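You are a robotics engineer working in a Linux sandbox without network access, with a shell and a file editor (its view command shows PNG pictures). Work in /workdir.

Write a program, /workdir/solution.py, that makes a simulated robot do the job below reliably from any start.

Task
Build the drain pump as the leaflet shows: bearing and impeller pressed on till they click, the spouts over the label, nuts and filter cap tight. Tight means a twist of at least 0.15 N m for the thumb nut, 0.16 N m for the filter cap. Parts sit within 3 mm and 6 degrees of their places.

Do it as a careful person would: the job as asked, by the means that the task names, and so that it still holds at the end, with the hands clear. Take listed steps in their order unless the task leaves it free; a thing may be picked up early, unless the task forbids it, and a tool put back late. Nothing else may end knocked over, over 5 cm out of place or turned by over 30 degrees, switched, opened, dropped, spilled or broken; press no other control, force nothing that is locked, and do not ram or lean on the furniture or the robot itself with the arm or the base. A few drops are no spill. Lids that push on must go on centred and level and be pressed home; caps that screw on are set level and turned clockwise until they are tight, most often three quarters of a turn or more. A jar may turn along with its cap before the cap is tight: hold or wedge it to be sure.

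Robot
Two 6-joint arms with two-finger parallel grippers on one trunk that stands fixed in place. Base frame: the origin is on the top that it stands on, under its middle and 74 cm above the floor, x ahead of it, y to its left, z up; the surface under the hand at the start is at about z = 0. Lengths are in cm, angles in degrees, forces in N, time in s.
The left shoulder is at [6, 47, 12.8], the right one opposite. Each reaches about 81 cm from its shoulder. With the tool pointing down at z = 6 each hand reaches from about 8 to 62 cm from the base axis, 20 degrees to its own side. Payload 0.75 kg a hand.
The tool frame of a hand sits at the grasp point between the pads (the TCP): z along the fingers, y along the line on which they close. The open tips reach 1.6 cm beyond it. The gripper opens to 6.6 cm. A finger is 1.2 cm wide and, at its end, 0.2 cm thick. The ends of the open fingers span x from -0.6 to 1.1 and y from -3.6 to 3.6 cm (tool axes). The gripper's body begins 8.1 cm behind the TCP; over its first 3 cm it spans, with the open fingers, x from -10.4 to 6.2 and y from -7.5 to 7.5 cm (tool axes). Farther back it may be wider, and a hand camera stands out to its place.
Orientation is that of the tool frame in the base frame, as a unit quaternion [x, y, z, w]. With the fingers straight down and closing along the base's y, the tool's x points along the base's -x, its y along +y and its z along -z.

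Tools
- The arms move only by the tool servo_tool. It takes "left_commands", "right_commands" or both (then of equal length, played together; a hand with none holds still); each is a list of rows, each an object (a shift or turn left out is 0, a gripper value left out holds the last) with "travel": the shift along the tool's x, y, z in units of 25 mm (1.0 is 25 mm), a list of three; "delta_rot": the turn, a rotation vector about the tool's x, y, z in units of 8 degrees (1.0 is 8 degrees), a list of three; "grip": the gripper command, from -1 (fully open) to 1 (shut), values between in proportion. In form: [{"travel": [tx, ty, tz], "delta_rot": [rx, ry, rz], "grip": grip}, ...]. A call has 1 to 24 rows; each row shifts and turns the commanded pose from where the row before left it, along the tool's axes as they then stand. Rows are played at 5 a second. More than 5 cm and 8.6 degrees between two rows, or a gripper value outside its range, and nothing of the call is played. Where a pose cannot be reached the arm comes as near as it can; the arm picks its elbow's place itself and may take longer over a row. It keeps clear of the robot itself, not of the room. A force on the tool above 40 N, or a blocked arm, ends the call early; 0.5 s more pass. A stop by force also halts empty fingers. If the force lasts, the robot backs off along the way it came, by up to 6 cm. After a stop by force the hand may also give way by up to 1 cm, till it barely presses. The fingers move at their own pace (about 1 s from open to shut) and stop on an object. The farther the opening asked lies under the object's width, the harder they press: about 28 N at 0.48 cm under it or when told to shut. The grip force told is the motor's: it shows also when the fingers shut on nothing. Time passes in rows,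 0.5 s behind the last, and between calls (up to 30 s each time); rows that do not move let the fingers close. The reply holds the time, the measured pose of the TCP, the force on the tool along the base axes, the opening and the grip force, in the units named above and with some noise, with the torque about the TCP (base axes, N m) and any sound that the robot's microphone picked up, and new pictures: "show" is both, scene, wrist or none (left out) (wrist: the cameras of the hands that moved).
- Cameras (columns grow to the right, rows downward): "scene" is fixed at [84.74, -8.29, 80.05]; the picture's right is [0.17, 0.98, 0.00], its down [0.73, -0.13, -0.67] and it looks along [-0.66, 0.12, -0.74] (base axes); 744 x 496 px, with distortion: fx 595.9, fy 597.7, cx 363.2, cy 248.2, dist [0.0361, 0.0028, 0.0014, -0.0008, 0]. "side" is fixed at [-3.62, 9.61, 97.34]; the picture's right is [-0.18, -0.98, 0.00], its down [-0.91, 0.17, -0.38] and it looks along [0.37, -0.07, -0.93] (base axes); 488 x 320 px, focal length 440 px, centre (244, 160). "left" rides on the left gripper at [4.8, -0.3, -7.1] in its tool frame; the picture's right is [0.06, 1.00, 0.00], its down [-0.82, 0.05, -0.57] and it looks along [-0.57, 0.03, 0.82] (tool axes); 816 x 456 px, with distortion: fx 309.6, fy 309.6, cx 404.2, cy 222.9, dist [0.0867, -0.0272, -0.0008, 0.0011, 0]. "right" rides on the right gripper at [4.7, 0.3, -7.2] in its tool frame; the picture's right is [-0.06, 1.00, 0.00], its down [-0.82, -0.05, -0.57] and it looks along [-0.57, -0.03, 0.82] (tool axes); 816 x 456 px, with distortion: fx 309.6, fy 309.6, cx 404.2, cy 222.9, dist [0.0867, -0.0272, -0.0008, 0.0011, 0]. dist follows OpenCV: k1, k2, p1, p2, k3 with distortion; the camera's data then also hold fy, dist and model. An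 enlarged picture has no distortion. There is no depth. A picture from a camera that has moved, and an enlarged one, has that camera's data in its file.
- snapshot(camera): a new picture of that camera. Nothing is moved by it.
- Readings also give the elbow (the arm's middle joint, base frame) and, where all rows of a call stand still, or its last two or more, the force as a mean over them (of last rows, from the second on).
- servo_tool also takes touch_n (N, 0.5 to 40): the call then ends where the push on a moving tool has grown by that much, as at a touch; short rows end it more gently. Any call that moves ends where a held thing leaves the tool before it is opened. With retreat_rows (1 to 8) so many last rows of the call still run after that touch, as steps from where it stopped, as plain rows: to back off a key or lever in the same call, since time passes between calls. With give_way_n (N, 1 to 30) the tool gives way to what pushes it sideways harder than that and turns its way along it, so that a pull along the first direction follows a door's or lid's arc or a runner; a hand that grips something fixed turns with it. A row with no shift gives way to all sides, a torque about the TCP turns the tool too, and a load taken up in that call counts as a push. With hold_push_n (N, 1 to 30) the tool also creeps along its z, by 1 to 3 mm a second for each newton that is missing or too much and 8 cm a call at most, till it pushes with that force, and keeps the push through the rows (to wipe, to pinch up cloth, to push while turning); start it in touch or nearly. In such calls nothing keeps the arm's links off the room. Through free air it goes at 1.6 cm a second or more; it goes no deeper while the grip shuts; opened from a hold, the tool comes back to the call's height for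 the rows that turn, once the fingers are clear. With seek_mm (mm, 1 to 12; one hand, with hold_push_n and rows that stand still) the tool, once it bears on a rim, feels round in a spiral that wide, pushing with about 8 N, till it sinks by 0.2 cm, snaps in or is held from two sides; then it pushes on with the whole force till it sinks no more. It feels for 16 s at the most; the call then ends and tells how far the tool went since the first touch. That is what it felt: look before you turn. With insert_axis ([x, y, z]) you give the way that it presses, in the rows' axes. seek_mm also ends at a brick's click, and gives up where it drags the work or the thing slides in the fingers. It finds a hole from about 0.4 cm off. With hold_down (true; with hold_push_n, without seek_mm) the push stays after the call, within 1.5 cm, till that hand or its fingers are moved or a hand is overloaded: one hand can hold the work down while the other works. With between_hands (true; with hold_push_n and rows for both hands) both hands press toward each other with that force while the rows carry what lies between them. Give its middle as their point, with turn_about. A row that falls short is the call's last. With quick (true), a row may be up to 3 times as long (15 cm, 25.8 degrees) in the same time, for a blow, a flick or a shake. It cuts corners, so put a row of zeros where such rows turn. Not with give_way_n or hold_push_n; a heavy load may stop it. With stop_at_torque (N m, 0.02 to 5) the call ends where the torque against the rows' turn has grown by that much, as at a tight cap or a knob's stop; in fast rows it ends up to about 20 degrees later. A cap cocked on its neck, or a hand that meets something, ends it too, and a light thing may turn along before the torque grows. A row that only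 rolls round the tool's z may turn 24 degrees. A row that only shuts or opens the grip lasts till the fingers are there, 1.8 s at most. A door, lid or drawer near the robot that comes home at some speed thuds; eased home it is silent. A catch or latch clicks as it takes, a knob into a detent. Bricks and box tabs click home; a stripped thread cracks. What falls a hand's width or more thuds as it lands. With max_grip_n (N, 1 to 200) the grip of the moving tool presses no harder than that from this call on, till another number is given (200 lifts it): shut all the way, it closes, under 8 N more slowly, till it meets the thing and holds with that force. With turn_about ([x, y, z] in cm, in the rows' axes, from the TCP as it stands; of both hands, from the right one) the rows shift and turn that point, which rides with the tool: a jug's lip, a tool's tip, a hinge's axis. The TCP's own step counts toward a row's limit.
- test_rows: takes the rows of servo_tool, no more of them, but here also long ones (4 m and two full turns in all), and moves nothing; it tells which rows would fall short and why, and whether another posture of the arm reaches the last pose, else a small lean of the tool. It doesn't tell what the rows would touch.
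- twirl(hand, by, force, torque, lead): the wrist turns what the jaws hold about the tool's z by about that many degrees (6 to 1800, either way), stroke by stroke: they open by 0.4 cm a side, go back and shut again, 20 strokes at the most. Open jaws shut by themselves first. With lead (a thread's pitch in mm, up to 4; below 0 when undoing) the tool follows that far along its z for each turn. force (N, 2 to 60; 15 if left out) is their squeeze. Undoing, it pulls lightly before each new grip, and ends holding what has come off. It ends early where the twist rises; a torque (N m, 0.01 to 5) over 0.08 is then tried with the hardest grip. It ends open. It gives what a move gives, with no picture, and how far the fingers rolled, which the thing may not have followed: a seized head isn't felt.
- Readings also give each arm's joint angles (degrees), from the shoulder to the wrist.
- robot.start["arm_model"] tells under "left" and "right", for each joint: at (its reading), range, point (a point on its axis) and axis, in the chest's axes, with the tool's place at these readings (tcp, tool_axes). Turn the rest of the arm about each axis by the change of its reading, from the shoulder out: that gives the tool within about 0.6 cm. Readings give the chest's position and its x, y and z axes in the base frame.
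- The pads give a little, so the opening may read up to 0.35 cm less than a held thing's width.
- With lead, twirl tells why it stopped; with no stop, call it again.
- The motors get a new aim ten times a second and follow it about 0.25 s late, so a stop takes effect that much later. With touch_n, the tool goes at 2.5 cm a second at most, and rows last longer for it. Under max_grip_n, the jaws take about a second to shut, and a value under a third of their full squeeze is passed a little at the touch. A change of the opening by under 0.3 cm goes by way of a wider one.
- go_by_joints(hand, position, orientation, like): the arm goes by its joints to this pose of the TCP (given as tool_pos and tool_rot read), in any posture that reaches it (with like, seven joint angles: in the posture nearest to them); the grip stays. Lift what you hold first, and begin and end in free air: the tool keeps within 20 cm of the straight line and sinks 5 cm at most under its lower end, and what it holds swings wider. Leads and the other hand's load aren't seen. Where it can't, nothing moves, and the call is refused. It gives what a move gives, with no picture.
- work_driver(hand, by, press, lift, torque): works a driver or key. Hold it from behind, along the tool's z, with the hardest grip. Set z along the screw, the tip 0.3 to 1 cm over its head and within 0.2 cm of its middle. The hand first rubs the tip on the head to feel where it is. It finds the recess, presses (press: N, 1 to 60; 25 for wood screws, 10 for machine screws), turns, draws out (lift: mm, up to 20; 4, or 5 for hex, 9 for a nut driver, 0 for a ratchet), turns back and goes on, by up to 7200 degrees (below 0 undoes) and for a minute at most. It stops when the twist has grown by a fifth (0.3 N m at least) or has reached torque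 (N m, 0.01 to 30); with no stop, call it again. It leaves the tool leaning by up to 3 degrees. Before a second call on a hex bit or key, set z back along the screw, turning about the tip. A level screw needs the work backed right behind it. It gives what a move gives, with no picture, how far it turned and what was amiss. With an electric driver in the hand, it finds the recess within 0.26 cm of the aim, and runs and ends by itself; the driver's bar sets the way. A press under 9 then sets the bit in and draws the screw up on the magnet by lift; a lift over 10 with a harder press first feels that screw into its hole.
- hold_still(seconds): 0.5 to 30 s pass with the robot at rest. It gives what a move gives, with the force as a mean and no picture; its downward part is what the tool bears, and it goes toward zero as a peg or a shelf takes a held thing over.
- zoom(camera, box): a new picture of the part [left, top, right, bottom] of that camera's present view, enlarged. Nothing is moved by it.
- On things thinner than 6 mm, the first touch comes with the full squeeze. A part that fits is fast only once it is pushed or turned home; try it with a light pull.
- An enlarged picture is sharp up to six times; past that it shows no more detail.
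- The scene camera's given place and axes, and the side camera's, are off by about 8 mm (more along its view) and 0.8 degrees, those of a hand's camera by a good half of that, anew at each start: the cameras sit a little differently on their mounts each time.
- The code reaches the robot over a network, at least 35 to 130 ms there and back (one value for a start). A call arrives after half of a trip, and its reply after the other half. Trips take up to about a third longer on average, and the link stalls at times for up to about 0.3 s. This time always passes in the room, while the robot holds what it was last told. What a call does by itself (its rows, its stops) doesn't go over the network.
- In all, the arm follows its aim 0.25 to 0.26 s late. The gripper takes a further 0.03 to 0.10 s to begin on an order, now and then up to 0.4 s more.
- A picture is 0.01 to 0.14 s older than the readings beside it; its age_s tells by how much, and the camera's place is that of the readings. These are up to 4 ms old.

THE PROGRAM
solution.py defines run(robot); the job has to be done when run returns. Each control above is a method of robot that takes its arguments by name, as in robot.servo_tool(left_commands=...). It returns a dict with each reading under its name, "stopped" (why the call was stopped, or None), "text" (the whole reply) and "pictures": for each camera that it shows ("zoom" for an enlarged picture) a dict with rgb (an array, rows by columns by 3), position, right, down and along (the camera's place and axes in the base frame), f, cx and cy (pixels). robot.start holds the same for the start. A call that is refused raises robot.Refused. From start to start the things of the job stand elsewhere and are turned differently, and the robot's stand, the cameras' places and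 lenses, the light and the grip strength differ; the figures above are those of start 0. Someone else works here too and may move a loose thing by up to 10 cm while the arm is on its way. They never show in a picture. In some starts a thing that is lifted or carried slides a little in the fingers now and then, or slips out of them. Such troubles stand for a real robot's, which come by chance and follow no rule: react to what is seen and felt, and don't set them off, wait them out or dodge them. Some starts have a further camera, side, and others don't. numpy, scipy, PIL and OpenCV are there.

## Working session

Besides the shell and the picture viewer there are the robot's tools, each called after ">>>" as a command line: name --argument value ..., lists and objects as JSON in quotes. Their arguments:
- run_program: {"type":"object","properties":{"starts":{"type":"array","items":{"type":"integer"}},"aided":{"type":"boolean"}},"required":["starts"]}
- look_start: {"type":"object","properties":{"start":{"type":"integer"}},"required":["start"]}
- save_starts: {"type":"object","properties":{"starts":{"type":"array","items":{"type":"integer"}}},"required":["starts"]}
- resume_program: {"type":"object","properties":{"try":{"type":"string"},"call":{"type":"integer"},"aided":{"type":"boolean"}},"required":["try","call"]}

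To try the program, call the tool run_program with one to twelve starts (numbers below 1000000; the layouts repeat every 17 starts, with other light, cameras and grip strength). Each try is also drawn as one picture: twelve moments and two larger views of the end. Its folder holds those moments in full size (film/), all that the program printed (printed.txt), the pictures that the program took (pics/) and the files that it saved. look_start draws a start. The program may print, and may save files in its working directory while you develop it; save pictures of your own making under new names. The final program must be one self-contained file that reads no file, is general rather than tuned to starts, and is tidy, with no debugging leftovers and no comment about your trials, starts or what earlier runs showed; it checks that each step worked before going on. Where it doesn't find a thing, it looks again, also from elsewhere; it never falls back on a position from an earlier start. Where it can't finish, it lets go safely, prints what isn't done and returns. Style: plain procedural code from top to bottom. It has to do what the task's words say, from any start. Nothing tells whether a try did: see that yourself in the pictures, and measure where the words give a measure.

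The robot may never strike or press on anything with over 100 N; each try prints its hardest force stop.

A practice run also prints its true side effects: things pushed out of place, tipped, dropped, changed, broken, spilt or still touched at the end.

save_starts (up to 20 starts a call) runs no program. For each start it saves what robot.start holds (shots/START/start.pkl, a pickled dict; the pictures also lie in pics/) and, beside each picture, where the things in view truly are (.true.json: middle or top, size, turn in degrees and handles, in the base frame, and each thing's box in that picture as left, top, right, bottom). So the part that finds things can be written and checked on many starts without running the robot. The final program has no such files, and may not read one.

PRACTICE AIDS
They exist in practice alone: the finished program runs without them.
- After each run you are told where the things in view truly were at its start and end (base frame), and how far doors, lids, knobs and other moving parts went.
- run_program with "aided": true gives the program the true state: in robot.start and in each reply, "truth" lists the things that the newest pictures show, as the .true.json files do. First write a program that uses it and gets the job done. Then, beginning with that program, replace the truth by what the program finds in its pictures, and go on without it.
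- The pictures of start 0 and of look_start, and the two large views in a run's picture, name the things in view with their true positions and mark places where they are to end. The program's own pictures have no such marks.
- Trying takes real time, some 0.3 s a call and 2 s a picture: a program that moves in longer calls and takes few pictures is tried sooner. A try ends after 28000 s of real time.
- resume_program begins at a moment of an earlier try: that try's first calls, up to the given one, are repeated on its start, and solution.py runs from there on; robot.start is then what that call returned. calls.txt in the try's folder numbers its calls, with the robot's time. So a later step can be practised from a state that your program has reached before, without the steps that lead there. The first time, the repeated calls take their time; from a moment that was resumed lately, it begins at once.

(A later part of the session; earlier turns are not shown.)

```bash
cd /workdir; cat src/d_fit.py src/f_see.py
```

```text
# ---------------------------------------------------------------- fitting models to pictures

def camera_pose(picture):
    pose = shift(*picture['position'])
    pose[:3, :3] = Rotation.from_matrix(np.c_[picture['right'], picture['down'], picture['along']]).as_matrix()
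    return pose


def make_lens(picture):
    """A camera's data."""
    return {'pose': camera_pose(picture), 'f': float(picture['f']), 'centre': np.array([picture['cx'], picture['cy']]) - 0.5,
            'size': np.array(np.shape(picture['rgb'])[1::-1]),
            'bulge': np.zeros(5) if picture.get('dist') is None else np.asarray(picture['dist'], float)}


def make_view(picture):
    """An undistorted picture with its camera's data and the level of its grain."""
    image, lens = np.asarray(picture['rgb'], np.float32), make_lens(picture)
    if lens['bulge'].any():
        matrix = np.array([[lens['f'], 0, lens['centre'][0]], [0, lens['f'], lens['centre'][1]], [0, 0, 1]])
        image = cv2.undistort(image, matrix, lens['bulge'])
    soft = cv2.GaussianBlur(image, (0, 0), 1.0)
    grain = np.percentile(np.linalg.norm(soft[:, 2:] - soft[:, :-2], axis=2)[::3, ::3], 50) / 2
    return lens | {'image': image, 'grain': max(grain, 0.3), 'fields': {}, 'screens': []}


def project(view, points):
    local = apply(inverse(view['pose']), points)
    return view['centre'] + view['f'] * local[..., :2] / np.maximum(local[..., 2:], 0.1)


def in_view(view, points, margin=0):
    pixels = project(view, points)
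    return ((pixels >= margin) & (pixels <= view['size'] - 1 - margin)).all(axis=-1)


def sight_line(view, pixel):
    return view['pose'][:3, :3] @ unit(np.r_[(np.asarray(pixel) - view['centre']) / view['f'], 1])


def edge_pixels(view, pose, points, tangents):
    """Pixels and unit normals of edge points."""
    pixels = project(view, apply(pose, points))
    along = unit(project(view, apply(pose, points + 0.01 * tangents)) - pixels)
    return pixels, np.c_[-along[:, 1], along[:, 0]]


def sample(image, pixels):
    pixels = pixels.astype(np.float32)
    return cv2.remap(image, pixels[..., 0], pixels[..., 1], cv2.INTER_LINEAR, borderMode=cv2.BORDER_REPLICATE)


def edges_across(view, pixels, normals, reach):
    """Offsets along the normals and weights of the clearest edges within reach of each pixel."""
    offsets = np.arange(-reach - 3, reach + 4)
    line = pixels[:, None] + offsets[None, :, None] * normals[:, None]
    side = np.c_[normals[:, 1], -normals[:, 0]][:, None]
    strips = [sample(view['image'], line + k * side) for k in (-3, -1.5, 0, 1.5, 3)]
    across = np.linalg.norm(gaussian_filter1d(sum(strips) / 5, 1.0, axis=1, order=1), axis=2)
    along = np.linalg.norm(gaussian_filter1d((strips[3] + strips[4] - strips[0] - strips[1]) / 9, 1.0, axis=1), axis=2)
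    left, mid, right = across[:, 2:-4], across[:, 3:-3], across[:, 4:-2]
    clear = np.maximum(mid - 1.5 * along[:, 3:-3] - 0.6 * view['grain'], 0) * ((mid > left) & (mid >= right))
    best = np.argsort(-clear, axis=1)[:, :5]
    left, mid, right, clear = (np.take_along_axis(v, best, axis=1) for v in (left, mid, right, clear))
    places = best - reach + np.clip(0.5 * (left - right) / np.minimum(left - 2 * mid + right, -1e-6), -0.5, 0.5)
    return places, clear / (clear + 1.2 * view['grain'])


def edge_jacobian(view, pose, points, normals):
    """How far each edge point moves along its normal (pixels) for a step of the pose."""
    world = apply(pose, points)
    local = apply(inverse(view['pose']), world)
    slope = np.c_[normals, -(normals * local[:, :2]).sum(axis=1) / local[:, 2]] * view['f'] / local[:, 2:]
    slope = slope @ view['pose'][:3, :3].T
    return np.c_[slope, np.cross(world - pose[:3, 3], slope)]


def proof_of(pixels, normals, matched, apart):
    """How surely matched edge points show a thing: crowded ones count as one, and edges of all directions must match."""
    shares = np.minimum(3 / KDTree(pixels).query_ball_point(pixels, 1.5 * apart, return_length=True), 1)
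    weighted = normals.T * shares
    weakest = np.linalg.eigvals(np.linalg.solve(weighted @ normals + np.eye(2), weighted * matched @ normals)).real.min()
    return (np.average(matched, weights=shares) + weakest) / 2 * min(shares.sum() / 150, 1)


def no_fit(pose):
    return {'pose': pose, 'information': np.zeros((6, 6)), 'score': 0.0, 'proof': 0.0, 'count': 0}


def refine(model, prior, covariance, view, screens, reaches):
    """Pulls the model's edges onto those of the picture; gives the pose, its information matrix and how well it matches."""
    stiffness, pose, fit = np.linalg.inv(covariance), prior, no_fit(prior)
    for reach in reaches:
        points, tangents = visible_edges(model, pose, view, [*view['screens'], *screens])
        if len(points) < 12:
            return fit
        pixels, normals = edge_pixels(view, pose, points, tangents)
        places, weights = edges_across(view, pixels, normals, reach)
        jacobian = edge_jacobian(view, pose, points, normals)
        away, step = step_between(prior, pose), np.zeros(6)
        for sigma in np.geomspace(reach / 2.2, max(reach / 8, 0.7), 12):
            misses = places - (jacobian @ step)[:, None]
            pull = weights * np.exp(-0.5 * (misses / sigma) ** 2)
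            total = pull.sum(axis=1)
            trust = total / (total + 0.15) * min(1.0, 60 / len(points)) / sigma ** 2
            information = jacobian.T @ (jacobian * trust[:, None])
            wanted = (pull * places).sum(axis=1) / (total + 1e-9)
            step = np.linalg.solve(information + stiffness, jacobian.T @ (trust * wanted) - stiffness @ away)
        pose = nudged(pose, step)
        nearness = np.exp(-0.5 * ((places - (jacobian @ step)[:, None]) / 1.2) ** 2)
        apart = model['spacing'] * view['f'] / np.linalg.norm(pose[:3, 3] - view['pose'][:3, 3])
        fit = {'pose': pose, 'information': information, 'score': (weights * nearness).max(axis=1).mean(),
               'proof': proof_of(pixels, normals, (weights ** 0.6 * nearness).max(axis=1), apart), 'count': len(points)}
    return fit


def edge_field(view, scale):
    """Edge directions (as doubled angles) of the reduced picture, each with a strength between 0 and 1."""
    if scale not in view['fields']:
        image = cv2.resize(view['image'], None, fx=1 / scale, fy=1 / scale, interpolation=cv2.INTER_AREA)
        image = cv2.GaussianBlur(image, (0, 0), 0.8)
        gx, gy = (cv2.Scharr(image, cv2.CV_32F, *order) / 32 for order in ((1, 0), (0, 1)))
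        power = (gx * gx + gy * gy).sum(axis=2)
        floor = (2.2 * view['grain'] / scale ** 0.5) ** 2 + (0.025 * image.mean(axis=2)) ** 2
        weight = 1 / (power + floor + 0.5 * cv2.GaussianBlur(power, (0, 0), 2.5))
        view['fields'][scale] = np.dstack([(gx * gx - gy * gy).sum(axis=2) * weight,
                                           2 * (gx * gy).sum(axis=2) * weight]).astype(np.float32)
    return view['fields'][scale]


def direction_maps(view, scale):
    """For each of twelve directions, how well the edge at each pixel of the reduced picture agrees with it."""
    if ('maps', scale) not in view['fields']:
        field = edge_field(view, scale)
        strength = np.linalg.norm(field, axis=2)
        maps = []
        for angle in np.arange(12) * np.pi / 6:
            agreement = np.maximum(field @ np.float32([np.cos(angle), np.sin(angle)]), 0) / (strength + 1e-6)
            maps.append(cv2.GaussianBlur(strength * (agreement ** 4 - 0.15), (0, 0), 0.7))
        view['fields']['maps', scale] = np.stack(maps)
    return view['fields']['maps', scale]


def slide_scores(view, pixels, normals, scale, reach, strict):
    """How well the edge points match when slid by each offset within reach (pixels of the reduced picture).

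    A strict match needs the edges across the prevailing direction as well as those along it.
    """
    maps = direction_maps(view, scale)
    cells = np.round((pixels + 0.5) / scale - 0.5).astype(int)
    bins = np.round(np.arctan2(normals[:, 1], normals[:, 0]) * 12 / np.pi).astype(int) % 12
    entries = np.unique(np.c_[cells, bins], axis=0)
    entries = entries[np.linspace(0, len(entries) - 1, min(len(entries), 300)).astype(int)]
    doubled = np.exp(1j * np.pi / 6 * entries[:, 2])
    across = ((doubled * doubled.sum().conjugate()).real < 0).astype(int)
    sums = np.zeros((2, 2 * reach + 1, 2 * reach + 1), np.float32)
    for (x, y, direction), group in zip(entries, across):
        x0, y0 = max(x - reach, 0), max(y - reach, 0)
        patch = maps[direction, y0:max(y + reach + 1, 0), x0:max(x + reach + 1, 0)]
        sums[group, y0 - y + reach:, x0 - x + reach:][:patch.shape[0], :patch.shape[1]] += patch
    weakest = np.minimum(sums[0] / (len(across) - across.sum() + 1), sums[1] / (across.sum() + 1))
    scores = sums.sum(axis=0) / len(entries)
    return (0.65 * scores + 0.35 * weakest).astype(np.float32) if strict else scores


def peaks(scores, count, apart):
    """The best local maxima as (value, (column, row))."""
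    rows, columns = np.nonzero(scores >= cv2.dilate(scores, np.ones((2 * apart + 1,) * 2, np.uint8)))
    order = np.argsort(-scores[rows, columns])[:count]
    return [(float(scores[rows[k], columns[k]]), np.array([columns[k], rows[k]])) for k in order]


def middle_of(model):
    return (model['points'].min(axis=0) + model['points'].max(axis=0)) * (0, 0, 0.5)


def matches(model, guesses, covariance, view, slack, screens=(), keep=4, likely=None):
    """Fits of the model from the guessed poses that match best when slid across the picture by up to slack (cm).

    In a wide search, likely tells which poses are worth a fit, and only a few are tried at any one place.
    """
    eye, middle = view['pose'][:3, 3], middle_of(model)
    per_cm = view['f'] / np.linalg.norm(apply(guesses[0], middle) - eye)
    scale = int(np.clip(round(per_cm * np.ptp(model['points'], axis=0)[:2].mean() ** 0.5 / (32 if slack < 4 else 20)), 1, 8))
    reach = int(np.ceil(slack * per_cm / scale))
    found = []
    for guess in guesses:
        screening = [*view['screens'], *screens] if slack < 1 else screens if slack < 4 else ()
        points, tangents = visible_edges(model, guess, view, screening, -reach * scale // 2)
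        if len(points) < 12:
            continue
        scores = slide_scores(view, *edge_pixels(view, guess, points, tangents), scale, reach, bool(likely))
        found += [(value, guess, (cell - reach) * scale) for value, cell in peaks(scores, 3, 3) if not likely or value > 0.08]
    poses, examined = [], []
    for value, guess, offset in sorted(found, key=lambda entry: -entry[0]):
        centre = apply(guess, middle)
        pixel = project(view, centre) + offset
        rivals = [(np.linalg.norm(pixel - place) / per_cm, other) for place, other in examined if np.linalg.norm(pixel - place) < per_cm]
        twins = [other for apart, other in rivals if apart < 0.25 and np.trace(other[:3, :3].T @ guess[:3, :3]) > 2.95]
        if likely and (twins or slack > 2 and len(rivals) >= 4):
            continue
        sideways = cross_matrix(sight_line(view, pixel))
        gain = covariance[:3, :3] @ sideways.T @ np.linalg.pinv(sideways @ covariance[:3, :3] @ sideways.T, 1e-6)
        pose = shift(*gain @ sideways @ (eye - centre)) @ guess
        examined.append((pixel, guess))
        poses += [pose] if not likely or likely(pose) else []
        if len(poses) == keep or len(examined) == 6 * keep:
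            break
    fits = [refine(model, pose, covariance, view, screens, (2 * scale + 4, scale + 4, 4, 3)) for pose in poses]
    return sorted(fits, key=lambda fit: -fit['score'] * fit['count'] / (fit['count'] + 30))


def search(model, guesses, covariance, view, slack, screens=()):
    """The best fit of the model from the guessed poses."""
    return (matches(model, guesses, covariance, view, slack, screens) + [no_fit(guesses[0])])[0]


def has_colour(kind, pose, view):
    """Whether the picture has a part's colour inside its outline."""
    eye, pixels = view['pose'][:3, 3], project(view, apply(pose, MODELS[kind]['points']))
    grid = np.stack(np.meshgrid(*np.linspace(pixels.min(axis=0), pixels.max(axis=0), 24).T), axis=2)
    far = apply(view['pose'], 200 * np.dstack([(grid - view['centre']) / view['f'], np.ones((24, 24))]).reshape(-1, 3))
    inside = hides(MODELS[kind], apply(inverse(pose), eye), apply(inverse(pose), far)) & in_view(view, far)
    for screen, place in view['screens']:
        inside &= ~hides(screen, apply(inverse(place), eye), apply(inverse(place), far))
    if not inside.any():
        return False
    red, green, blue = np.log(np.median(sample(view['image'], grid).reshape(-1, 3)[inside], axis=0) + 4)
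    return all(low < value < high for value, (low, high) in zip((red - green, blue - green), COLOURS.get(kind, GREY)))


# ---------------------------------------------------------------- measuring parts and calibrating the arms on them

BOARD_TOP = 0.9
BOARD_EDGE = 21.0
WORKPLACE = shift(23.5, 0, BOARD_TOP)
ARM_ERRORS = np.r_[1.5, 0.7, 0.7, 3.5, 2.5, 3.0, [0.5] * 3, np.radians([0.45] * 3)]


def eye_of(arm, read_joints):
    """The camera's true pose, and the twist (point, turn, shift) that each of the arm's errors gives it."""
    tool, axes = chain(arm, read_joints + arm['errors'][:6])
    eye = tool @ nudged(arm['mount'], arm['errors'][6:])
    twists = [(point, np.radians(axis), np.zeros(3)) for point, axis in axes]
    twists += [(eye[:3, 3], np.zeros(3), axis) for axis in tool[:3, :3].T]
    twists += [(eye[:3, 3], axis, np.zeros(3)) for axis in tool[:3, :3].T]
    return tool, eye, np.array(twists)


def error_slopes(twists, place):
    """How a thing seen at this place moves with each of the arm's errors."""
    return np.c_[np.cross(twists[:, 1], place - twists[:, 0]) + twists[:, 2], twists[:, 1]].T


def move_mark(part, pose, doubt):
    """Starts a new landmark for a part that has been found, or may have moved, within doubt (cm) of a pose."""
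    level = part['kind'] != 'ring' and pose[0, 3] > BOARD_EDGE and tilt(pose) < 8 and pose[2, 3] < BOARD_TOP + 2
    part['mark'], part['seat'] = {'kind': part['kind'], 'pose': pose, 'doubt': doubt, 'level': level, 'column': None}, None


def suspect(part, pose, doubt=0.5):
    """Takes a part to be near a pose until a close look has made sure of it."""
    move_mark(part, pose, doubt)
    part['checked'] = False


def lose(part, place):
    """Forgets where a part is, but for a place at which to begin the search."""
    part['mark'], part['seat'], part['job']['hint'] = None, None, place[:2]


def carrier(part):
    """The motor for a part that is seated on it, or else the part itself."""
    return part if part['seat'] is None else part['job']['motor']


def located(part):
    return carrier(part)['mark'] is not None


def pose_of(part):
    return part['mark']['pose'] if part['seat'] is None else pose_of(part['job']['motor']) @ part['seat']


def points_of(part):
    return apply(pose_of(part), part['model']['points'][::3])


def distance(a, b):
    """The distance of two poses along the board."""
    return np.linalg.norm(a[:2, 3] - b[:2, 3])


def adjust(job):
    """Finds the arms' errors and the landmarks' poses that agree best with all sightings."""
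    arms, marks = job['arms'], job['marks']
    size = 24 + 6 * len(marks)
    for round_ in range(5):
        normal, pull = np.zeros((size, size)), np.zeros(size)
        terms = [(np.arange(12) + 12 * k, np.eye(12), arm['errors'], np.diag(ARM_ERRORS ** -2.0), np.inf)
                 for k, arm in enumerate(arms)]
        for mark in marks:
            pose, columns = mark['pose'], np.arange(6) + mark['column']
            terms.append((columns, np.eye(6), np.zeros(6), np.linalg.inv(spread(30, 30, 60, 60)), np.inf))
            if mark['level']:
                miss = np.r_[pose[2, 3] - BOARD_TOP, np.cross(UP, pose[:3, 2])[:2]]
                terms.append((columns[2:5], np.eye(3), miss, np.diag([300.0, 1e5, 1e5]), 4.0 if round_ else 400.0))
        for arm, joints, mark, seen, information in job['sightings']:
            tool, eye, twists = eye_of(arm, joints)
            slopes, axes = error_slopes(twists, (eye @ seen)[:3, 3]), np.kron(np.eye(2), eye[:3, :3])
            columns = np.arange(12) + 12 * (arm is arms[1])
            if mark is None:
                columns, slopes, miss = columns[6:], slopes[:, 6:], step_between(tool, eye @ seen)
            else:
                columns, slopes = np.r_[columns, np.arange(6) + mark['column']], np.c_[slopes, -np.eye(6)]
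                miss = step_between(mark['pose'], eye @ seen)
            terms.append((columns, slopes, miss, axes @ information @ axes.T, 12.0 if round_ else 1000.0))
        for columns, slopes, miss, information, tolerance in terms:
            weighted = slopes.T @ information / (1 + miss @ information @ miss / tolerance)
            normal[np.ix_(columns, columns)] += weighted @ slopes
            pull[columns] -= weighted @ miss
        step = np.linalg.solve(normal, pull)
        for k, arm in enumerate(arms):
            arm['errors'] = arm['errors'] + step[12 * k:12 * k + 12]
        for mark in marks:
            mark['pose'] = nudged(mark['pose'], step[mark['column']:mark['column'] + 6])
    job['covariance'] = np.linalg.inv(normal)


def note_sighting(arm, view, mark, fit):
    """Adds a fit of a landmark (or, with no mark, of the arm's own fingers) to the sightings."""
    job = arm['job']
    if mark is not None and mark['column'] is None:
        mark['column'], mark['pose'] = 24 + 6 * len(job['marks']), fit['pose']
        job['marks'].append(mark)
    ray = fit['pose'][:3, 3] - view['pose'][:3, 3]
    large = mark is None or SYMMETRY[mark['kind']] == 360
    noise = spread(0.03, 0.03, 0.25, 0.2) if large else spread(0.04, 0.04, 1, 1)
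    noise[:3, :3] += (0.006 if large else 0.015) ** 2 * np.outer(ray, ray)
    information = np.linalg.inv(np.linalg.inv(fit['information'] + 1e-3 * np.eye(6)) + noise)
    axes = np.kron(np.eye(2), view['pose'][:3, :3])
    job['sightings'].append((arm, view['joints'], mark, inverse(view['pose']) @ fit['pose'], axes.T @ information @ axes))
    adjust(job)


def doubt_about(arm, mark):
    """Covariance of where the arm's camera will find a landmark."""
    job = arm['job']
    slopes = error_slopes(eye_of(arm, joints_of(arm) - arm['errors'][:6])[2], mark['pose'][:3, 3])
    columns = np.arange(12) + 12 * (arm is job['arms'][1])
    own = spread(0.15, 0.15, 0.7, 0.7)
    if mark['column'] is None:
        own = spread(mark['doubt'], 0.15 if mark['level'] else 0.5, 0.7 if mark['level'] else 8, 5)
    else:
        columns, slopes = np.r_[columns, np.arange(6) + mark['column']], np.c_[slopes, -np.eye(6)]
    return own + slopes @ job['covariance'][np.ix_(columns, columns)] @ slopes.T


def hand_view(arm, picture):
    """A picture of the hand's camera, with the calibrated pose of the camera and the fingers as a screen."""
    view = make_view(picture)
    view['joints'] = solve_joints(arm, view['pose'] @ inverse(arm['mount']))
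    view['tool'], view['pose'], _ = eye_of(arm, view['joints'])
    view['screens'] = [(finger_screen(reading(arm, 'finger_gap')), view['tool'])]
    return view


def zoom_on(job, camera, lens, points, margin):
    """An enlarged picture of the points with a margin (cm) round them."""
    plain = (np.clip(project(lens, points), 0, lens['size']) - lens['centre']) / lens['f']
    squares = (plain ** 2).sum(axis=1, keepdims=True)
    pixels = lens['centre'] + lens['f'] * plain * (1 + lens['bulge'][0] * squares + lens['bulge'][1] * squares ** 2)
    border = margin * lens['f'] / np.linalg.norm(points.mean(axis=0) - lens['pose'][:3, 3])
    low, high = np.maximum(pixels.min(axis=0) - border, 0), np.minimum(pixels.max(axis=0) + border, lens['size'])
    half = lens['size'] * np.clip(((high - low) / lens['size']).max(), 1 / 5, 0.9) / 2
    middle = np.clip((low + high) / 2, half, lens['size'] - half)
    frame = [int(round(value)) for value in (*(middle - half), *(middle + half))]
    return call(job, 'zoom', camera=camera, box=frame)['pictures']['zoom']


def hand_lens(arm, tool):
    """The hand camera's data with the tool at a pose."""
    return arm['lens'] | {'pose': tool @ nudged(arm['mount'], arm['errors'][6:])}


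def close_up(arm, points, margin):
    return hand_view(arm, zoom_on(arm['job'], arm['name'], hand_lens(arm, tool_pose(arm)), points, margin))


def calibrate_fingers(arm):
    """Finds the camera's place on the hand from where it shows the fingers."""
    for gap in (2.4, 5.5):
        model = finger_outline(set_gap(arm, gap))
        view = close_up(arm, apply(tool_pose(arm), [TIP + (0, 3.6, 0), TIP - (0, 3.6, 0)]), 1.8)
        view['screens'] = []
        fit = search(model, [view['tool'] @ shift(z=z) for z in (0, -0.6, 0.6)], spread(0.6, 0.6, 0.6, 0.6), view, 1.6)
        trace('fingers', view, [(model, fit['pose'])], fit)  # DEV
        if fit['score'] > 0.6:
            note_sighting(arm, view, None, fit)


def resting_parts(job):
    return [part for part in job['parts'] if located(part) and all(arm['held'] is not carrier(part) for arm in job['arms'])]


def screens_near(job, part):
    """The models and poses of the other things that may hide some of a part."""
    screens = [(arm['held']['model'], tool_pose(arm) @ arm['hold']) for arm in job['arms'] if arm['held']]
    return screens + [(other['model'], pose_of(other)) for other in resting_parts(job)
                      if other is not part and distance(pose_of(other), pose_of(part)) < 14]


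def flipped(model, pose):
    """The pose turned end for end about the middle of the model's widest section."""
    radii = np.hypot(*model['points'][:, :2].T)
    heights = model['points'][radii > 0.9 * radii.max(), 2]
    return pose @ shift(z=heights.min() + heights.max()) @ turn('x', 180)


def nearest_twin(kind, pose, reference):
    """Of the poses in which a part looks the same, the one turned least from the reference."""
    if kind in ('ring', 'collar') and tilt(pose) > 90:
        pose = flipped(MODELS[kind], pose)
    angle = heading(pose[:3, :3].T @ reference[:3, 0])
    return pose @ turn('z', angle - (wrapped(angle, SYMMETRY[kind]) if SYMMETRY[kind] else 0))


def leaning(model, pose, angle):
    """A pose of a model, and the same leant about its middle in six directions."""
    middle = shift(*middle_of(model))
    return [pose] + [pose @ middle @ turn('z', way) @ turn('y', angle) @ turn('z', -way) @ inverse(middle)
                     for way in range(0, 360, 60)]


def look(arm, part):
    """Measures a part from where the hand stands; gives the proof of its being near where it was expected, or else 0."""
    kind, mark, model = part['kind'], part['mark'], part['model']
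    covariance, screens = doubt_about(arm, mark), screens_near(arm['job'], part)
    slack = float(np.clip(2.8 * np.sqrt(np.linalg.eigvalsh(covariance[:3, :3])[-1]), 0.6, 8))
    unsure = np.degrees(np.sqrt(covariance[3, 3] + covariance[4, 4])) > 3
    spins = [0]
    if mark['column'] is None and SYMMETRY[kind] and mark['doubt'] > 0.3:
        widest = 5 * int(np.ceil(3 * mark['doubt']))
        spins = range(-widest, widest + 1, 5) if SYMMETRY[kind] == 360 else range(0, SYMMETRY[kind], 6)
    guesses = [mark['pose'] @ turn('z', spin) for spin in spins] + (leaning(model, mark['pose'], 7) if unsure else [])
    view = close_up(arm, points_of(part), 0.7 * slack + 0.3)
    fits = [fit for fit in matches(model, guesses, covariance, view, slack, screens)
            if slack < 2.5 or has_colour(kind, fit['pose'], view)]
    if fits and (slack > 2.5 or unsure or not part['checked']):
        rough = max(fits, key=lambda fit: fit['proof'])
        trace('rough ' + kind, view, [(model, rough['pose'])], rough, mark['pose'])  # DEV
        rivals = [rough['pose']] + [flipped(model, rough['pose'])] * (not part['checked'] and SYMMETRY[kind] < 360)
        view = close_up(arm, np.vstack([apply(pose, model['points']) for pose in rivals]), 0.8)
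        fits = [search(model, leaning(model, pose, 4)[:7 if unsure else 1], covariance, view, 0.8, screens) for pose in rivals]
        log('   rivals', *[float(fit['proof']) for fit in fits])  # DEV
        fits.sort(key=lambda fit: -fit['proof'])
    trace(kind, view, [(model, fit['pose']) for fit in fits[:1]], *((fits[0], mark['pose']) if fits else ()))  # DEV
    if not fits or fits[0]['score'] < (0.3 if 45 < tilt(mark['pose']) < 135 else 0.42) or fits[0]['proof'] < 0.15:
        return 0.0
    fit = fits[0] | {'pose': nearest_twin(kind, fits[0]['pose'], mark['pose'])}
    if mark['column'] is None or distance(fit['pose'], mark['pose']) > slack or tilt(inverse(mark['pose']) @ fit['pose']) > 20:
        move_mark(part, fit['pose'], 0.3)
    note_sighting(arm, view, part['mark'], fit)
    return fit['proof']


def look_afresh(arm, part, doubts=(0.3, 2.0)):
    """Measures a part that may have shifted, ever more widely; a part that isn't there counts as lost."""
    for doubt in doubts:
        move_mark(part, pose_of(part), doubt)
        if look(arm, part):
            return True
    lose(part, pose_of(part)[:3, 3])
    return False


def look_at_held(arm):
    """Measures how the part sits in the fingers; tells whether it was found there."""
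    model = arm['held']['model']
    view = close_up(arm, apply(tool_pose(arm) @ arm['hold'], model['points']), 0.7)
    for slack, angles in ((0.5, (0, -5, 5)), (0.95, range(-24, 25, 6))):
        guesses = [view['tool'] @ shift(*TIP) @ turn('y', angle) @ shift(*-TIP) @ arm['hold'] for angle in angles]
        fit = search(model, guesses, spread(0.3, 0.3, 4, 4), view, slack)
        trace('held ' + arm['held']['kind'], view, [(model, fit['pose'])], fit, view['tool'] @ arm['hold'])  # DEV
        if fit['score'] > 0.4 and fit['count'] > 40:
            arm['hold'] = inverse(view['tool']) @ fit['pose']
            return True
    return False


def look_at_fitted(arm, part, doubt=0.08):
    """Measures a part on the pump near its seat; gives its pose in the seat's frame, or None."""
    kind, model = part['kind'], part['model']
    expected, screens = pose_of(part), screens_near(arm['job'], part)
    view = close_up(arm, apply(expected, model['points']), 1.6)
    spins = range(0, SYMMETRY[kind], 15) if 0 < SYMMETRY[kind] < 360 else [0]
    near = [expected @ shift(z=rise) @ turn('z', spin) for rise in (0, 0.6, 1.4) for spin in spins]
    far = [pose for rise in (0.3, 1.6, 4) for spin in spins
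           for pose in leaning(model, expected @ shift(z=rise) @ turn('z', spin), 8)]
    for guesses, covariance, slack in ((near, spread(doubt, 0.6, 2, 6), 0.7), (far, spread(0.3, 0.8, 6, 6), 0.95)):
        fit = search(model, guesses, covariance, view, slack, screens)
        trace('fitted ' + kind, view, [(model, fit['pose'])], fit, expected)  # DEV
        if fit['score'] > (0.4 if fit['count'] > 200 else 0.45) and fit['count'] > 25:
            return inverse(expected) @ fit['pose']
    return None
```

```bash
cd /workdir; cat src/g_room.py src/h_find.py
```

```text
# ---------------------------------------------------------------- keeping clear of things

# The robot's pole and the bases of its arms, each as x, y, heights and the radii at those heights.
COLUMNS = [(0, 0, (6, 8, 11, 13, 44), (5.2, 4.0, 4.0, 2.7, 2.7))] + [(6, y, (8, 10, 16, 20), (9.0, 7.5, 7.5, 2.0)) for y in (-47, 47)]
TRUNK = np.array([apply(shift(x, y) @ turn('z', angle), (np.interp(z, heights, radii), 0, z))
                  for x, y, heights, radii in COLUMNS for angle in range(0, 360, 15) for z in range(0, heights[-1] + 1, 2)])
NOTHING = np.zeros((0, 3))
LEAFLET_FOOT, LEAFLET_FACE = np.array([48.0, 0.0, BOARD_TOP]), unit([-1, 0, 0.73])
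HAND_BODY = [box((2, 6.8), (-2, 2), (-10, -5.8)), box((-4, 3.2), (-8, 8), (-10.8, -7.4)),
             box((-11, -3), (-2.8, 2.8), (-14.2, -8.6)), box((-4.6, 4.6), (-4.6, 4.6), (-25, -10))]


def hand_blocks(gap, model=None, hold=None):
    """Convex blocks round the hand and the part that it holds, in the tool frame."""
    blocks = HAND_BODY + [block(finger_corners(gap, side, 0) + finger_corners(gap, side, 6.3)) for side in (-1, 1)]
    blocks.append(box((-2.9, 2.4), (-gap / 2 - 3.2, gap / 2 + 3.2), (-8, -4.5)))
    if model is not None:
        blocks.append(box(*np.c_[model['points'].min(axis=0), model['points'].max(axis=0)], hold))
    return blocks


def obstacles(job, spared=None):
    """Points on all resting parts but the spared one and those that it carries."""
    return np.vstack([NOTHING] + [points_of(part) for part in resting_parts(job) if carrier(part) is not spared])


def unknown_height(job):
    """How high the parts whose places aren't known may stand."""
    return BOARD_TOP + max([part['model']['points'][:, 2].max() + (0 if part['seat'] is None else part['seat'][2, 3])
                            for part in job['parts'] if not located(part)], default=0)


def clearance(blocks, pose, points):
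    """About how far the blocks stay from the points and the robot's trunk."""
    points = np.vstack([TRUNK, points])
    local = apply(inverse(pose), points[np.linalg.norm(points - pose[:3, 3], axis=1) < 28])
    return min((local @ piece['planes'][:, :3].T + piece['planes'][:, 3]).max(axis=1).min(initial=9) for piece in blocks)


def lowest(blocks, pose, direction=UP):
    return (apply(pose, np.vstack([piece['corners'] for piece in blocks])) @ direction).min()


def strain(arm, pose, blocks=HAND_BODY, points=NOTHING, floor=BOARD_TOP):
    """How awkward a pose of the tool is, and how near to things and to the leaflet; infinite where it can't be taken."""
    if not reaches(arm, pose) or lowest(blocks, pose) < floor - 0.25:
        return np.inf
    room, joints = clearance(blocks, pose, points), solve_joints(arm, pose)
    if room < 0.05:
        return np.inf
    return (1 / min(room + 0.3, 2.0) + 2 * max(LEAFLET_FOOT @ LEAFLET_FACE - lowest(blocks, pose, LEAFLET_FACE), 0)
            + (joints[5] / 150) ** 2 + (joints[3] / 70) ** 2 + (max(30 - joints[4], 0) / 15) ** 2
            + max((48 - joints[2]) / 12, (joints[2] - 145) / 8, 0) ** 2)


def stretch(arm, pose):
    """How far out from its shoulder an arm has to go to be over a pose."""
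    return np.linalg.norm(pose[:2, 3] - arm['shoulder'][:2])


def within_reach(arm, pose):
    """The pose drawn toward the middle of the arm's range until the arm reaches it."""
    outward = (pose[:3, 3] - arm['shoulder']) * (1, 1, 0)
    for length in np.arange(0, 16, 0.5) * np.sign(38 - np.linalg.norm(outward)):
        if reaches(arm, shift(*unit(outward) * length) @ pose):
            return shift(*unit(outward) * length) @ pose
    return pose


def lift_needed(blocks, pose, points, margin):
    """How far the blocks must be raised from a pose to pass over the points with a margin."""
    local, lift = apply(inverse(pose), points[np.linalg.norm(points - pose[:3, 3], axis=1) < 28]), -np.inf
    for piece in blocks:
        normals, offsets = piece['planes'][:, :3], piece['planes'][:, 3]
        rate = normals @ pose[2, :3] + 1e-9
        crossing = (margin - local @ normals.T - offsets) / rate
        enter, leave = crossing[:, rate < 0].max(axis=1), crossing[:, rate > 0].min(axis=1)
        lift = (-enter[enter < leave]).max(initial=lift)
    return lift


def still_holds(arm):
    """Whether a part is in the fingers; one that has left them counts as lost, and the hand rises clear of it."""
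    if arm['held'] and reading(arm, 'finger_gap') < 0.15:
        lose(arm['held'], tool_pose(arm)[:3, 3])
        arm['held'] = None
        move(arm, within_reach(arm, shift(z=5) @ tool_pose(arm)), pace=1.5, rest=1)
    return bool(arm['held'])


def travel(arm, goal, pace=3.0, **options):
    """Goes to a pose in an arc that is as high as the things on the way call for; a held part is carried low."""
    start, goal, joints, points = tool_pose(arm), within_reach(arm, goal), joints_of(arm), obstacles(arm['job'])
    blocks = hand_blocks(max(reading(arm, 'finger_gap'), options.get('gap', 0)), arm['held'] and arm['held']['model'], arm['hold'])
    fine, coarse = ([start] + [chain(arm, angles)[0] for angles in path_through(arm, [goal], step, joints)] for step in (1.0, pace))
    floor, lower_end = max(unknown_height(arm['job']) + 2, 0 if arm['held'] else BOARD_TOP + 5), min(start[2, 3], goal[2, 3])
    margin = 2.8 if arm['held'] is arm['job']['motor'] else 1.5
    tops = np.array([start[:3, 3], goal[:3, 3]] + [
        pose[:3, 3] + UP * max(lift_needed(blocks, pose, points, margin), floor - lowest(blocks, pose)) for pose in fine])
    arc = []
    for pose in coarse:
        heights = tops[:, 2] - np.maximum(np.linalg.norm(tops[:, :2] - pose[:2, 3], axis=1) - pace, 0)
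        arc.append(within_reach(arm, shift(z=heights.max(initial=lower_end if arm['held'] else pose[2, 3]) - pose[2, 3]) @ pose))
    path = path_through(arm, arc[:1], pace, joints) if arc[0][2, 3] > start[2, 3] + 0.3 else []
    path += [solve_joints(arm, pose) for pose in arc[1:]]
    path += path_through(arm, [goal], pace, path[-1]) if arc[-1][2, 3] > goal[2, 3] + 0.1 else []
    drive(arm, path, rest=1, **options)
    still_holds(arm)


def park(arm):
    """Takes the hand to its own side, clear of the work and of the other hand."""
    for _ in range(2):
        if abs(tool_pose(arm)[1, 3]) < 38 or tool_pose(arm)[2, 3] < 15:
            travel(arm, shift(32, np.copysign(44, arm['shoulder'][1]), 22) @ DOWN, pace=4.5)


def make_way(arm):
    for other in arm['job']['arms']:
        if other is not arm:
            park(other)


# ---------------------------------------------------------------- finding the parts

KIT = ('motor', 'housing', 'ring', 'filter', 'impeller', 'bearing', 'cap', 'collar', 'rotor', 'nut', 'nut', 'nut')
# The least proof that may be a part; the dark rotor shows poorly in the hand's shadow.
FAIR_PROOF = dict.fromkeys(MODELS, 0.42) | {'motor': 0.38, 'pump': 0.38, 'rotor': 0.36, 'nut': 0.46, 'cap': 0.47}
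PLAIN_PROOF = 0.62
# The tilts at which a part may rest, each with the number of directions to try.
POSTURES = STANDING, LYING, LEANING = {0: 1}, {90: 48, 180: 1}, {20: 10, 40: 18, 62: 24, 80: 30}


def stances(kind, place, tilts):
    """The poses in which a part may rest at a place with these tilts; a large part may also stand astride the board's edge."""
    spins = [turn('z', spin) for spin in range(0, SYMMETRY[kind] or 1, 6 if SYMMETRY[kind] == 360 else 15)]
    if tilts is STANDING:
        return [shift(*place) @ shift(z=0.4 * (kind == 'ring')) @ spin for spin in spins]
    if SYMMETRY[kind] == 360 and (tilts is LYING or kind != 'housing'):
        return [shift(*place) @ turn('y', -9 if tilts is LYING else -5) @ spin for spin in spins]
    if kind == 'housing':
        tilts, spins = {20: 8, 40: 12, 62: 15, 85: 18, 115: 15, 150: 9, 180: 1}, spins[::5]
    poses = [turn('z', 360 * k / ways) @ turn('y', angle) @ spin @ shift(*-middle_of(MODELS[kind]))
             for angle, ways in tilts.items() for k in range(ways) for spin in spins[::1 if kind == 'housing' else 3]]
    return [shift(*place) @ shift(z=-apply(pose, MODELS[kind]['points'])[:, 2].min()) @ pose for pose in poses]


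def girth(part):
    return np.hypot(*part['model']['points'][:, :2].T).mean()


def centre_of(part, pose=None):
    return apply(pose_of(part) if pose is None else pose, middle_of(part['model']))


def vacant(part, pose):
    """Whether a part could rest at a pose: short of the leaflet, not in or under another part, nor where grips found nothing."""
    middle = centre_of(part, pose)
    for other in resting_parts(part['job']):
        place, above = apply(inverse(pose_of(other)), [middle, middle + 50 * UP])
        near = other is not part['job']['motor'] and np.linalg.norm(middle - centre_of(other)) < 0.9 * (girth(part) + girth(other))
        if carrier(other) is not part and (near or hides(other['model'], above, place[None])[0]):
            return False
    empty_grips = sum(np.linalg.norm(middle - place) < 1.5 for place in part['job']['empty'])
    return empty_grips < 3 and -5 < middle[0] < (LEAFLET_FOOT[0] + 1.5 if abs(middle[1]) < 25 else 58)


def unscreened(job, eye, points, screens=()):
    """Which of the points neither the large parts nearby nor the given (model, pose) pairs hide from an eye."""
    nearby = [(part['model'], pose_of(part)) for part in resting_parts(job)
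              if SYMMETRY[part['kind']] >= 180 and 2.5 < distance(pose_of(part), shift(*points.mean(axis=0))) < 14]
    seen = np.ones(len(points), bool)
    for model, place in [*nearby, *screens]:
        seen &= ~hides(model, apply(inverse(place), eye), apply(inverse(place), points))
    return seen


def could_be(part, view, pose):
    """Whether a view may show a part at a pose: its colour is there, the place is open, and no known part is taken for it."""
    eye = view['pose'][:3, 3]
    alike = [eye + 2 * (centre_of(other) - eye) for other in resting_parts(part['job'])
             if other['checked'] and other['kind'] != 'collar' and 0.6 < girth(other) / girth(part) < 1.7 and girth(part) < 1]
    covers = hides(part['model'], apply(inverse(pose), eye), apply(inverse(pose), np.reshape(alike, (-1, 3)))).any()
    return (not covers and has_colour(part['kind'], pose, view) and vacant(part, pose)
            and unscreened(part['job'], eye, apply(pose, part['model']['points'][::12])).mean() > 0.3)


def missing(job, kinds=MODELS):
    return [part for part in job['parts'] if part['kind'] in kinds and part['mark'] is None and part['seat'] is None]


def adopt_leads(job):
    """Takes each missing part, for the time being, to be at the best lead that there is for its kind."""
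    for part in missing(job):
        leads = job['leads'].get(part['kind'], [])
        while leads and not located(part):
            pose, doubt = leads.pop(0)
            if vacant(part, pose):
                suspect(part, pose, doubt)


def merit(fit):
    """A fit's proof, less a little if the part would have to lean on something."""
    return fit['proof'] - 0.06 * (abs(wrapped(tilt(fit['pose']), 90)) > 12)


def sightings_of(part, view, place, slack, tilts):
    """Likely fits of a part within slack (cm) of a place; a tipped one is fitted again, more finely, where it seems to be."""
    kind, model, likely = part['kind'], part['model'], partial(could_be, part, view)
    covariance = spread(5, 0.3, 2, 5) if tilts is STANDING else spread(5, 0.5, 10, 10)
    fits, middles = matches(model, stances(kind, place, tilts), covariance, view, slack, (), 5 if tilts is STANDING else 20, likely), []
    for fit in () if tilts is STANDING else sorted(fits, key=merit, reverse=True):
        middle = np.r_[centre_of(part, fit['pose'])[:2], place[2]]
        if fit['proof'] > 0.2 and len(middles) < 3 and all(np.linalg.norm(middle - other) > 2 * girth(part) for other in middles):
            middles.append(middle)
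            spun = [fit['pose'] @ turn('z', spin) for spin in range(0, SYMMETRY[kind], 6)]
            others = [] if SYMMETRY[kind] == 360 else stances(kind, middle, tilts) + [flipped(model, fit['pose'])]
            fits += matches(model, spun + others, covariance, view, 1.5, (), 12, likely)
    fits = [fit | {'view': view} for fit in fits]  # DEV
    return [fit for fit in fits if merit(fit) > FAIR_PROOF[kind] and likely(fit['pose'])]


def distinct(fits, apart):
    """The best of the fits at each place, the best first."""
    kept = []
    for fit in sorted(fits, key=merit, reverse=True):
        kept += [fit] * all(distance(fit['pose'], other['pose']) > apart for other in kept)
    return kept


def recognise(job, views, slack, doubt, postures):
    """Gathers leads to the missing parts within slack (cm) of the places that the (view, place) pairs show."""
    for kind in dict.fromkeys(part['kind'] for part in missing(job)):
        parts, fits = missing(job, [kind]), []
        for tilts in [STANDING] if kind == 'collar' else postures:
            for view, place in views:
                if sum(merit(fit) > (0.5 if kind == 'housing' else 0.66) for fit in fits) < len(parts):
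                    fits = distinct(fits + sightings_of(parts[0], view, place, slack, tilts), 3 * girth(parts[0]))
        for fit in fits[:len(parts) + 2]: trace('lead ' + kind, fit['view'], [(parts[0]['model'], fit['pose'])], fit)  # DEV
        job['leads'][kind] = [(fit['pose'], doubt) for fit in fits[:len(parts) + 2]]
        adopt_leads(job)


def board_place(x, y):
    """A place on the board, or between its height and the table's where the board may already have ended."""
    return np.array([x, y, BOARD_TOP if x > BOARD_EDGE else 0.6])


def patch_round(place, half, heights=(-1, 6)):
    return place + [(x, y, z) for x in (-half, 0, half) for y in (-half, 0, half) for z in heights]


def share_seen(arm, tool, points):
    """The share of the points that the hand's camera has in plain view from a pose of the tool."""
    lens = hand_lens(arm, tool)
    eye = lens['pose'][:3, 3]
    steep = unit(eye - points)[:, 2] > 0.55
    return (steep & in_view(lens, points, 8) & unscreened(arm['job'], eye, points, [(finger_screen(6.6), tool)])).mean()


def visit(job, points, arm=None):
    """Takes an empty hand to a new vantage from which its camera shows the points; gives that arm."""
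    middle = points.mean(axis=0)
    arm = arm or min([arm for arm in job['arms'] if not arm['held'] and stretch(arm, shift(*middle)) < 65] or job['arms'],
                     key=lambda arm: stretch(arm, shift(*middle)) + 0.2 * distance(tool_pose(arm), shift(*middle)))
    make_way(arm)
    if arm['held']:
        set_down(arm, free_spots(arm['held']))
    blocks, others, start = hand_blocks(6.6), obstacles(job), tool_pose(arm)
    poses = [shift(*middle[:2], max(17 + 0.3 * middle[2], unknown_height(job) + 3)) @ turn('z', way) @ shift(x=-back) @ DOWN
             for way in range(0, 360, 20) for back in (12, 7)]
    costs = [strain(arm, pose, blocks, others) + distance(pose, start) / 80 + 2 * (distance(pose, start) < 6) for pose in poses]
    best = min(np.argsort(costs)[:12], key=lambda k: costs[k] - 4 * share_seen(arm, poses[k], points))
    if costs[best] < np.inf:
        travel(arm, poses[best], gap=6.6)
    return arm


def confirm(arm, part):
    """Looks at a part; its place is sure once it shows plainly, or fairly and just as it did before."""
    before, doubt = pose_of(part), part['mark']['doubt']
    proof = look(arm, part) * vacant(part, pose_of(part))
    steady = (np.linalg.norm(centre_of(part) - centre_of(part, before)) < 0.4 + 2 * doubt
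              and tilt(inverse(before) @ pose_of(part)) < 12)
    part['checked'] |= proof > (FAIR_PROOF[part['kind']] if steady else PLAIN_PROOF)


def reconsider(arm, part):
    """Tries every stance of a part round the place where it was thought to be; tells whether one of them fits."""
    place, foot = board_place(*centre_of(part)[:2]), points_of(part)[:, 2].min()
    place[2] = foot if foot > 4 else place[2]
    view = close_up(arm, points_of(part), 3)
    fits = [fit for tilts in POSTURES for fit in sightings_of(part, view, place, 4, tilts)]
    for fit in sorted(fits, key=merit)[-1:]: trace('anew ' + part['kind'], view, [(part['model'], fit['pose'])], fit)  # DEV
    if fits:
        suspect(part, max(fits, key=merit)['pose'], 0.4)
    return bool(fits)


def follow_up(job):
    """Looks closely, from other sides, at each part whose place isn't sure yet, and forgets those that aren't there."""
    while part := next((part for part in resting_parts(job) if not part['checked'] and part['kind'] != 'collar'), None):
        for attempt in range(3):
            arm = visit(job, points_of(part))
            for other in resting_parts(job):
                if other['seat'] is None and share_seen(arm, tool_pose(arm), points_of(other)) > (0.4 if other is part else 0.85):
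                    confirm(arm, other)
            if part['checked'] or attempt == 2 or not reconsider(arm, part):
                break
        if not part['checked']:
            lose(part, pose_of(part)[:3, 3])
            adopt_leads(job)
    job['leads'] = {}


def scan_scene(job, postures):
    """Looks for the missing parts in enlarged pictures of the fixed camera, and learns from them how far that is off."""
    places = [board_place(x, y) for y in (0, -20, 20, -40, 40) for x in (38, 18)]
    views = [make_view(zoom_on(job, 'scene', job['scene'], patch_round(place, 10), 2)) for place in places]
    for view in views:
        view['pose'][:2, 3] += job['scene error']
    recognise(job, list(zip(views, places)), 12, 1.4, postures)
    leads = [(part, centre_of(part)) for part in resting_parts(job) if not part['checked']]
    follow_up(job)
    errors = [centre_of(part) - place for part, place in leads if part['checked']]
    if len(errors) > 4:
        job['scene error'] += np.median(errors, axis=0)[:2]


def scan_places(job, places):
    """Looks for the missing parts with a hand's camera, at the first place and at all others in view; gives the rest."""
    arm = visit(job, patch_round(places[0], 5, [1]))
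    shown = [k == 0 or share_seen(arm, tool_pose(arm), patch_round(place, 5, [1])) > 0.85 for k, place in enumerate(places)]
    margin = 0.6 + min(map(girth, missing(job, GRIPS)))
    views = [(close_up(arm, patch_round(place, 5), margin), place) for place, show in zip(places, shown) if show]
    for view, place in views: trace('cell %d %d %d' % tuple(place), view, [])  # DEV
    recognise(job, views, 6.5, 0.4, POSTURES)
    follow_up(job)
    return [place for place, show in zip(places, shown) if not show]


def sweep(job, hint):
    """Searches for the missing parts from a place outward, until all are found or every place has been seen."""
    places = [board_place(x, y) for x in (13, 23, 33, 43) for y in range(-45, 46, 10) if x > 20 or abs(y) < 40]
    places.append(board_place(*hint))
    if located(job['motor']) and np.linalg.norm(pose_of(job['motor'])[:2, 3] - hint) < 9:
        places.append(apply(pose_of(job['motor']), (0, 0, 8.1 if job['motor']['kind'] == 'pump' else 4.6)))
    places.sort(key=lambda place: np.linalg.norm(place[:2] - hint))
    for visits in range(len(places)):
        if visits == 2 and missing(job, GRIPS):
            scan_scene(job, POSTURES)
        if places and missing(job, GRIPS):
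            places = scan_places(job, places)


def find(job, wanted):
    """Makes sure of the parts' places, searching for any that was just lost and for the wanted ones.

    Before the last search all loose parts are forgotten, in case a wanted one has been taken for another.
    """
    follow_up(job)
    if job['hint'] is not None:
        sweep(job, job['hint'])
    if not all(map(located, wanted)):
        sweep(job, np.array([33, 8]))
    if not all(map(located, wanted)):
        for part in resting_parts(job):
            if part is not job['motor'] and part['seat'] is None:
                lose(part, np.array([18, -8]))
        sweep(job, np.array([18, -8]))
    job['hint'] = None
    for part in wanted:
        if not located(part):
            raise RuntimeError(f"the {part['kind']} is nowhere to be seen")
```

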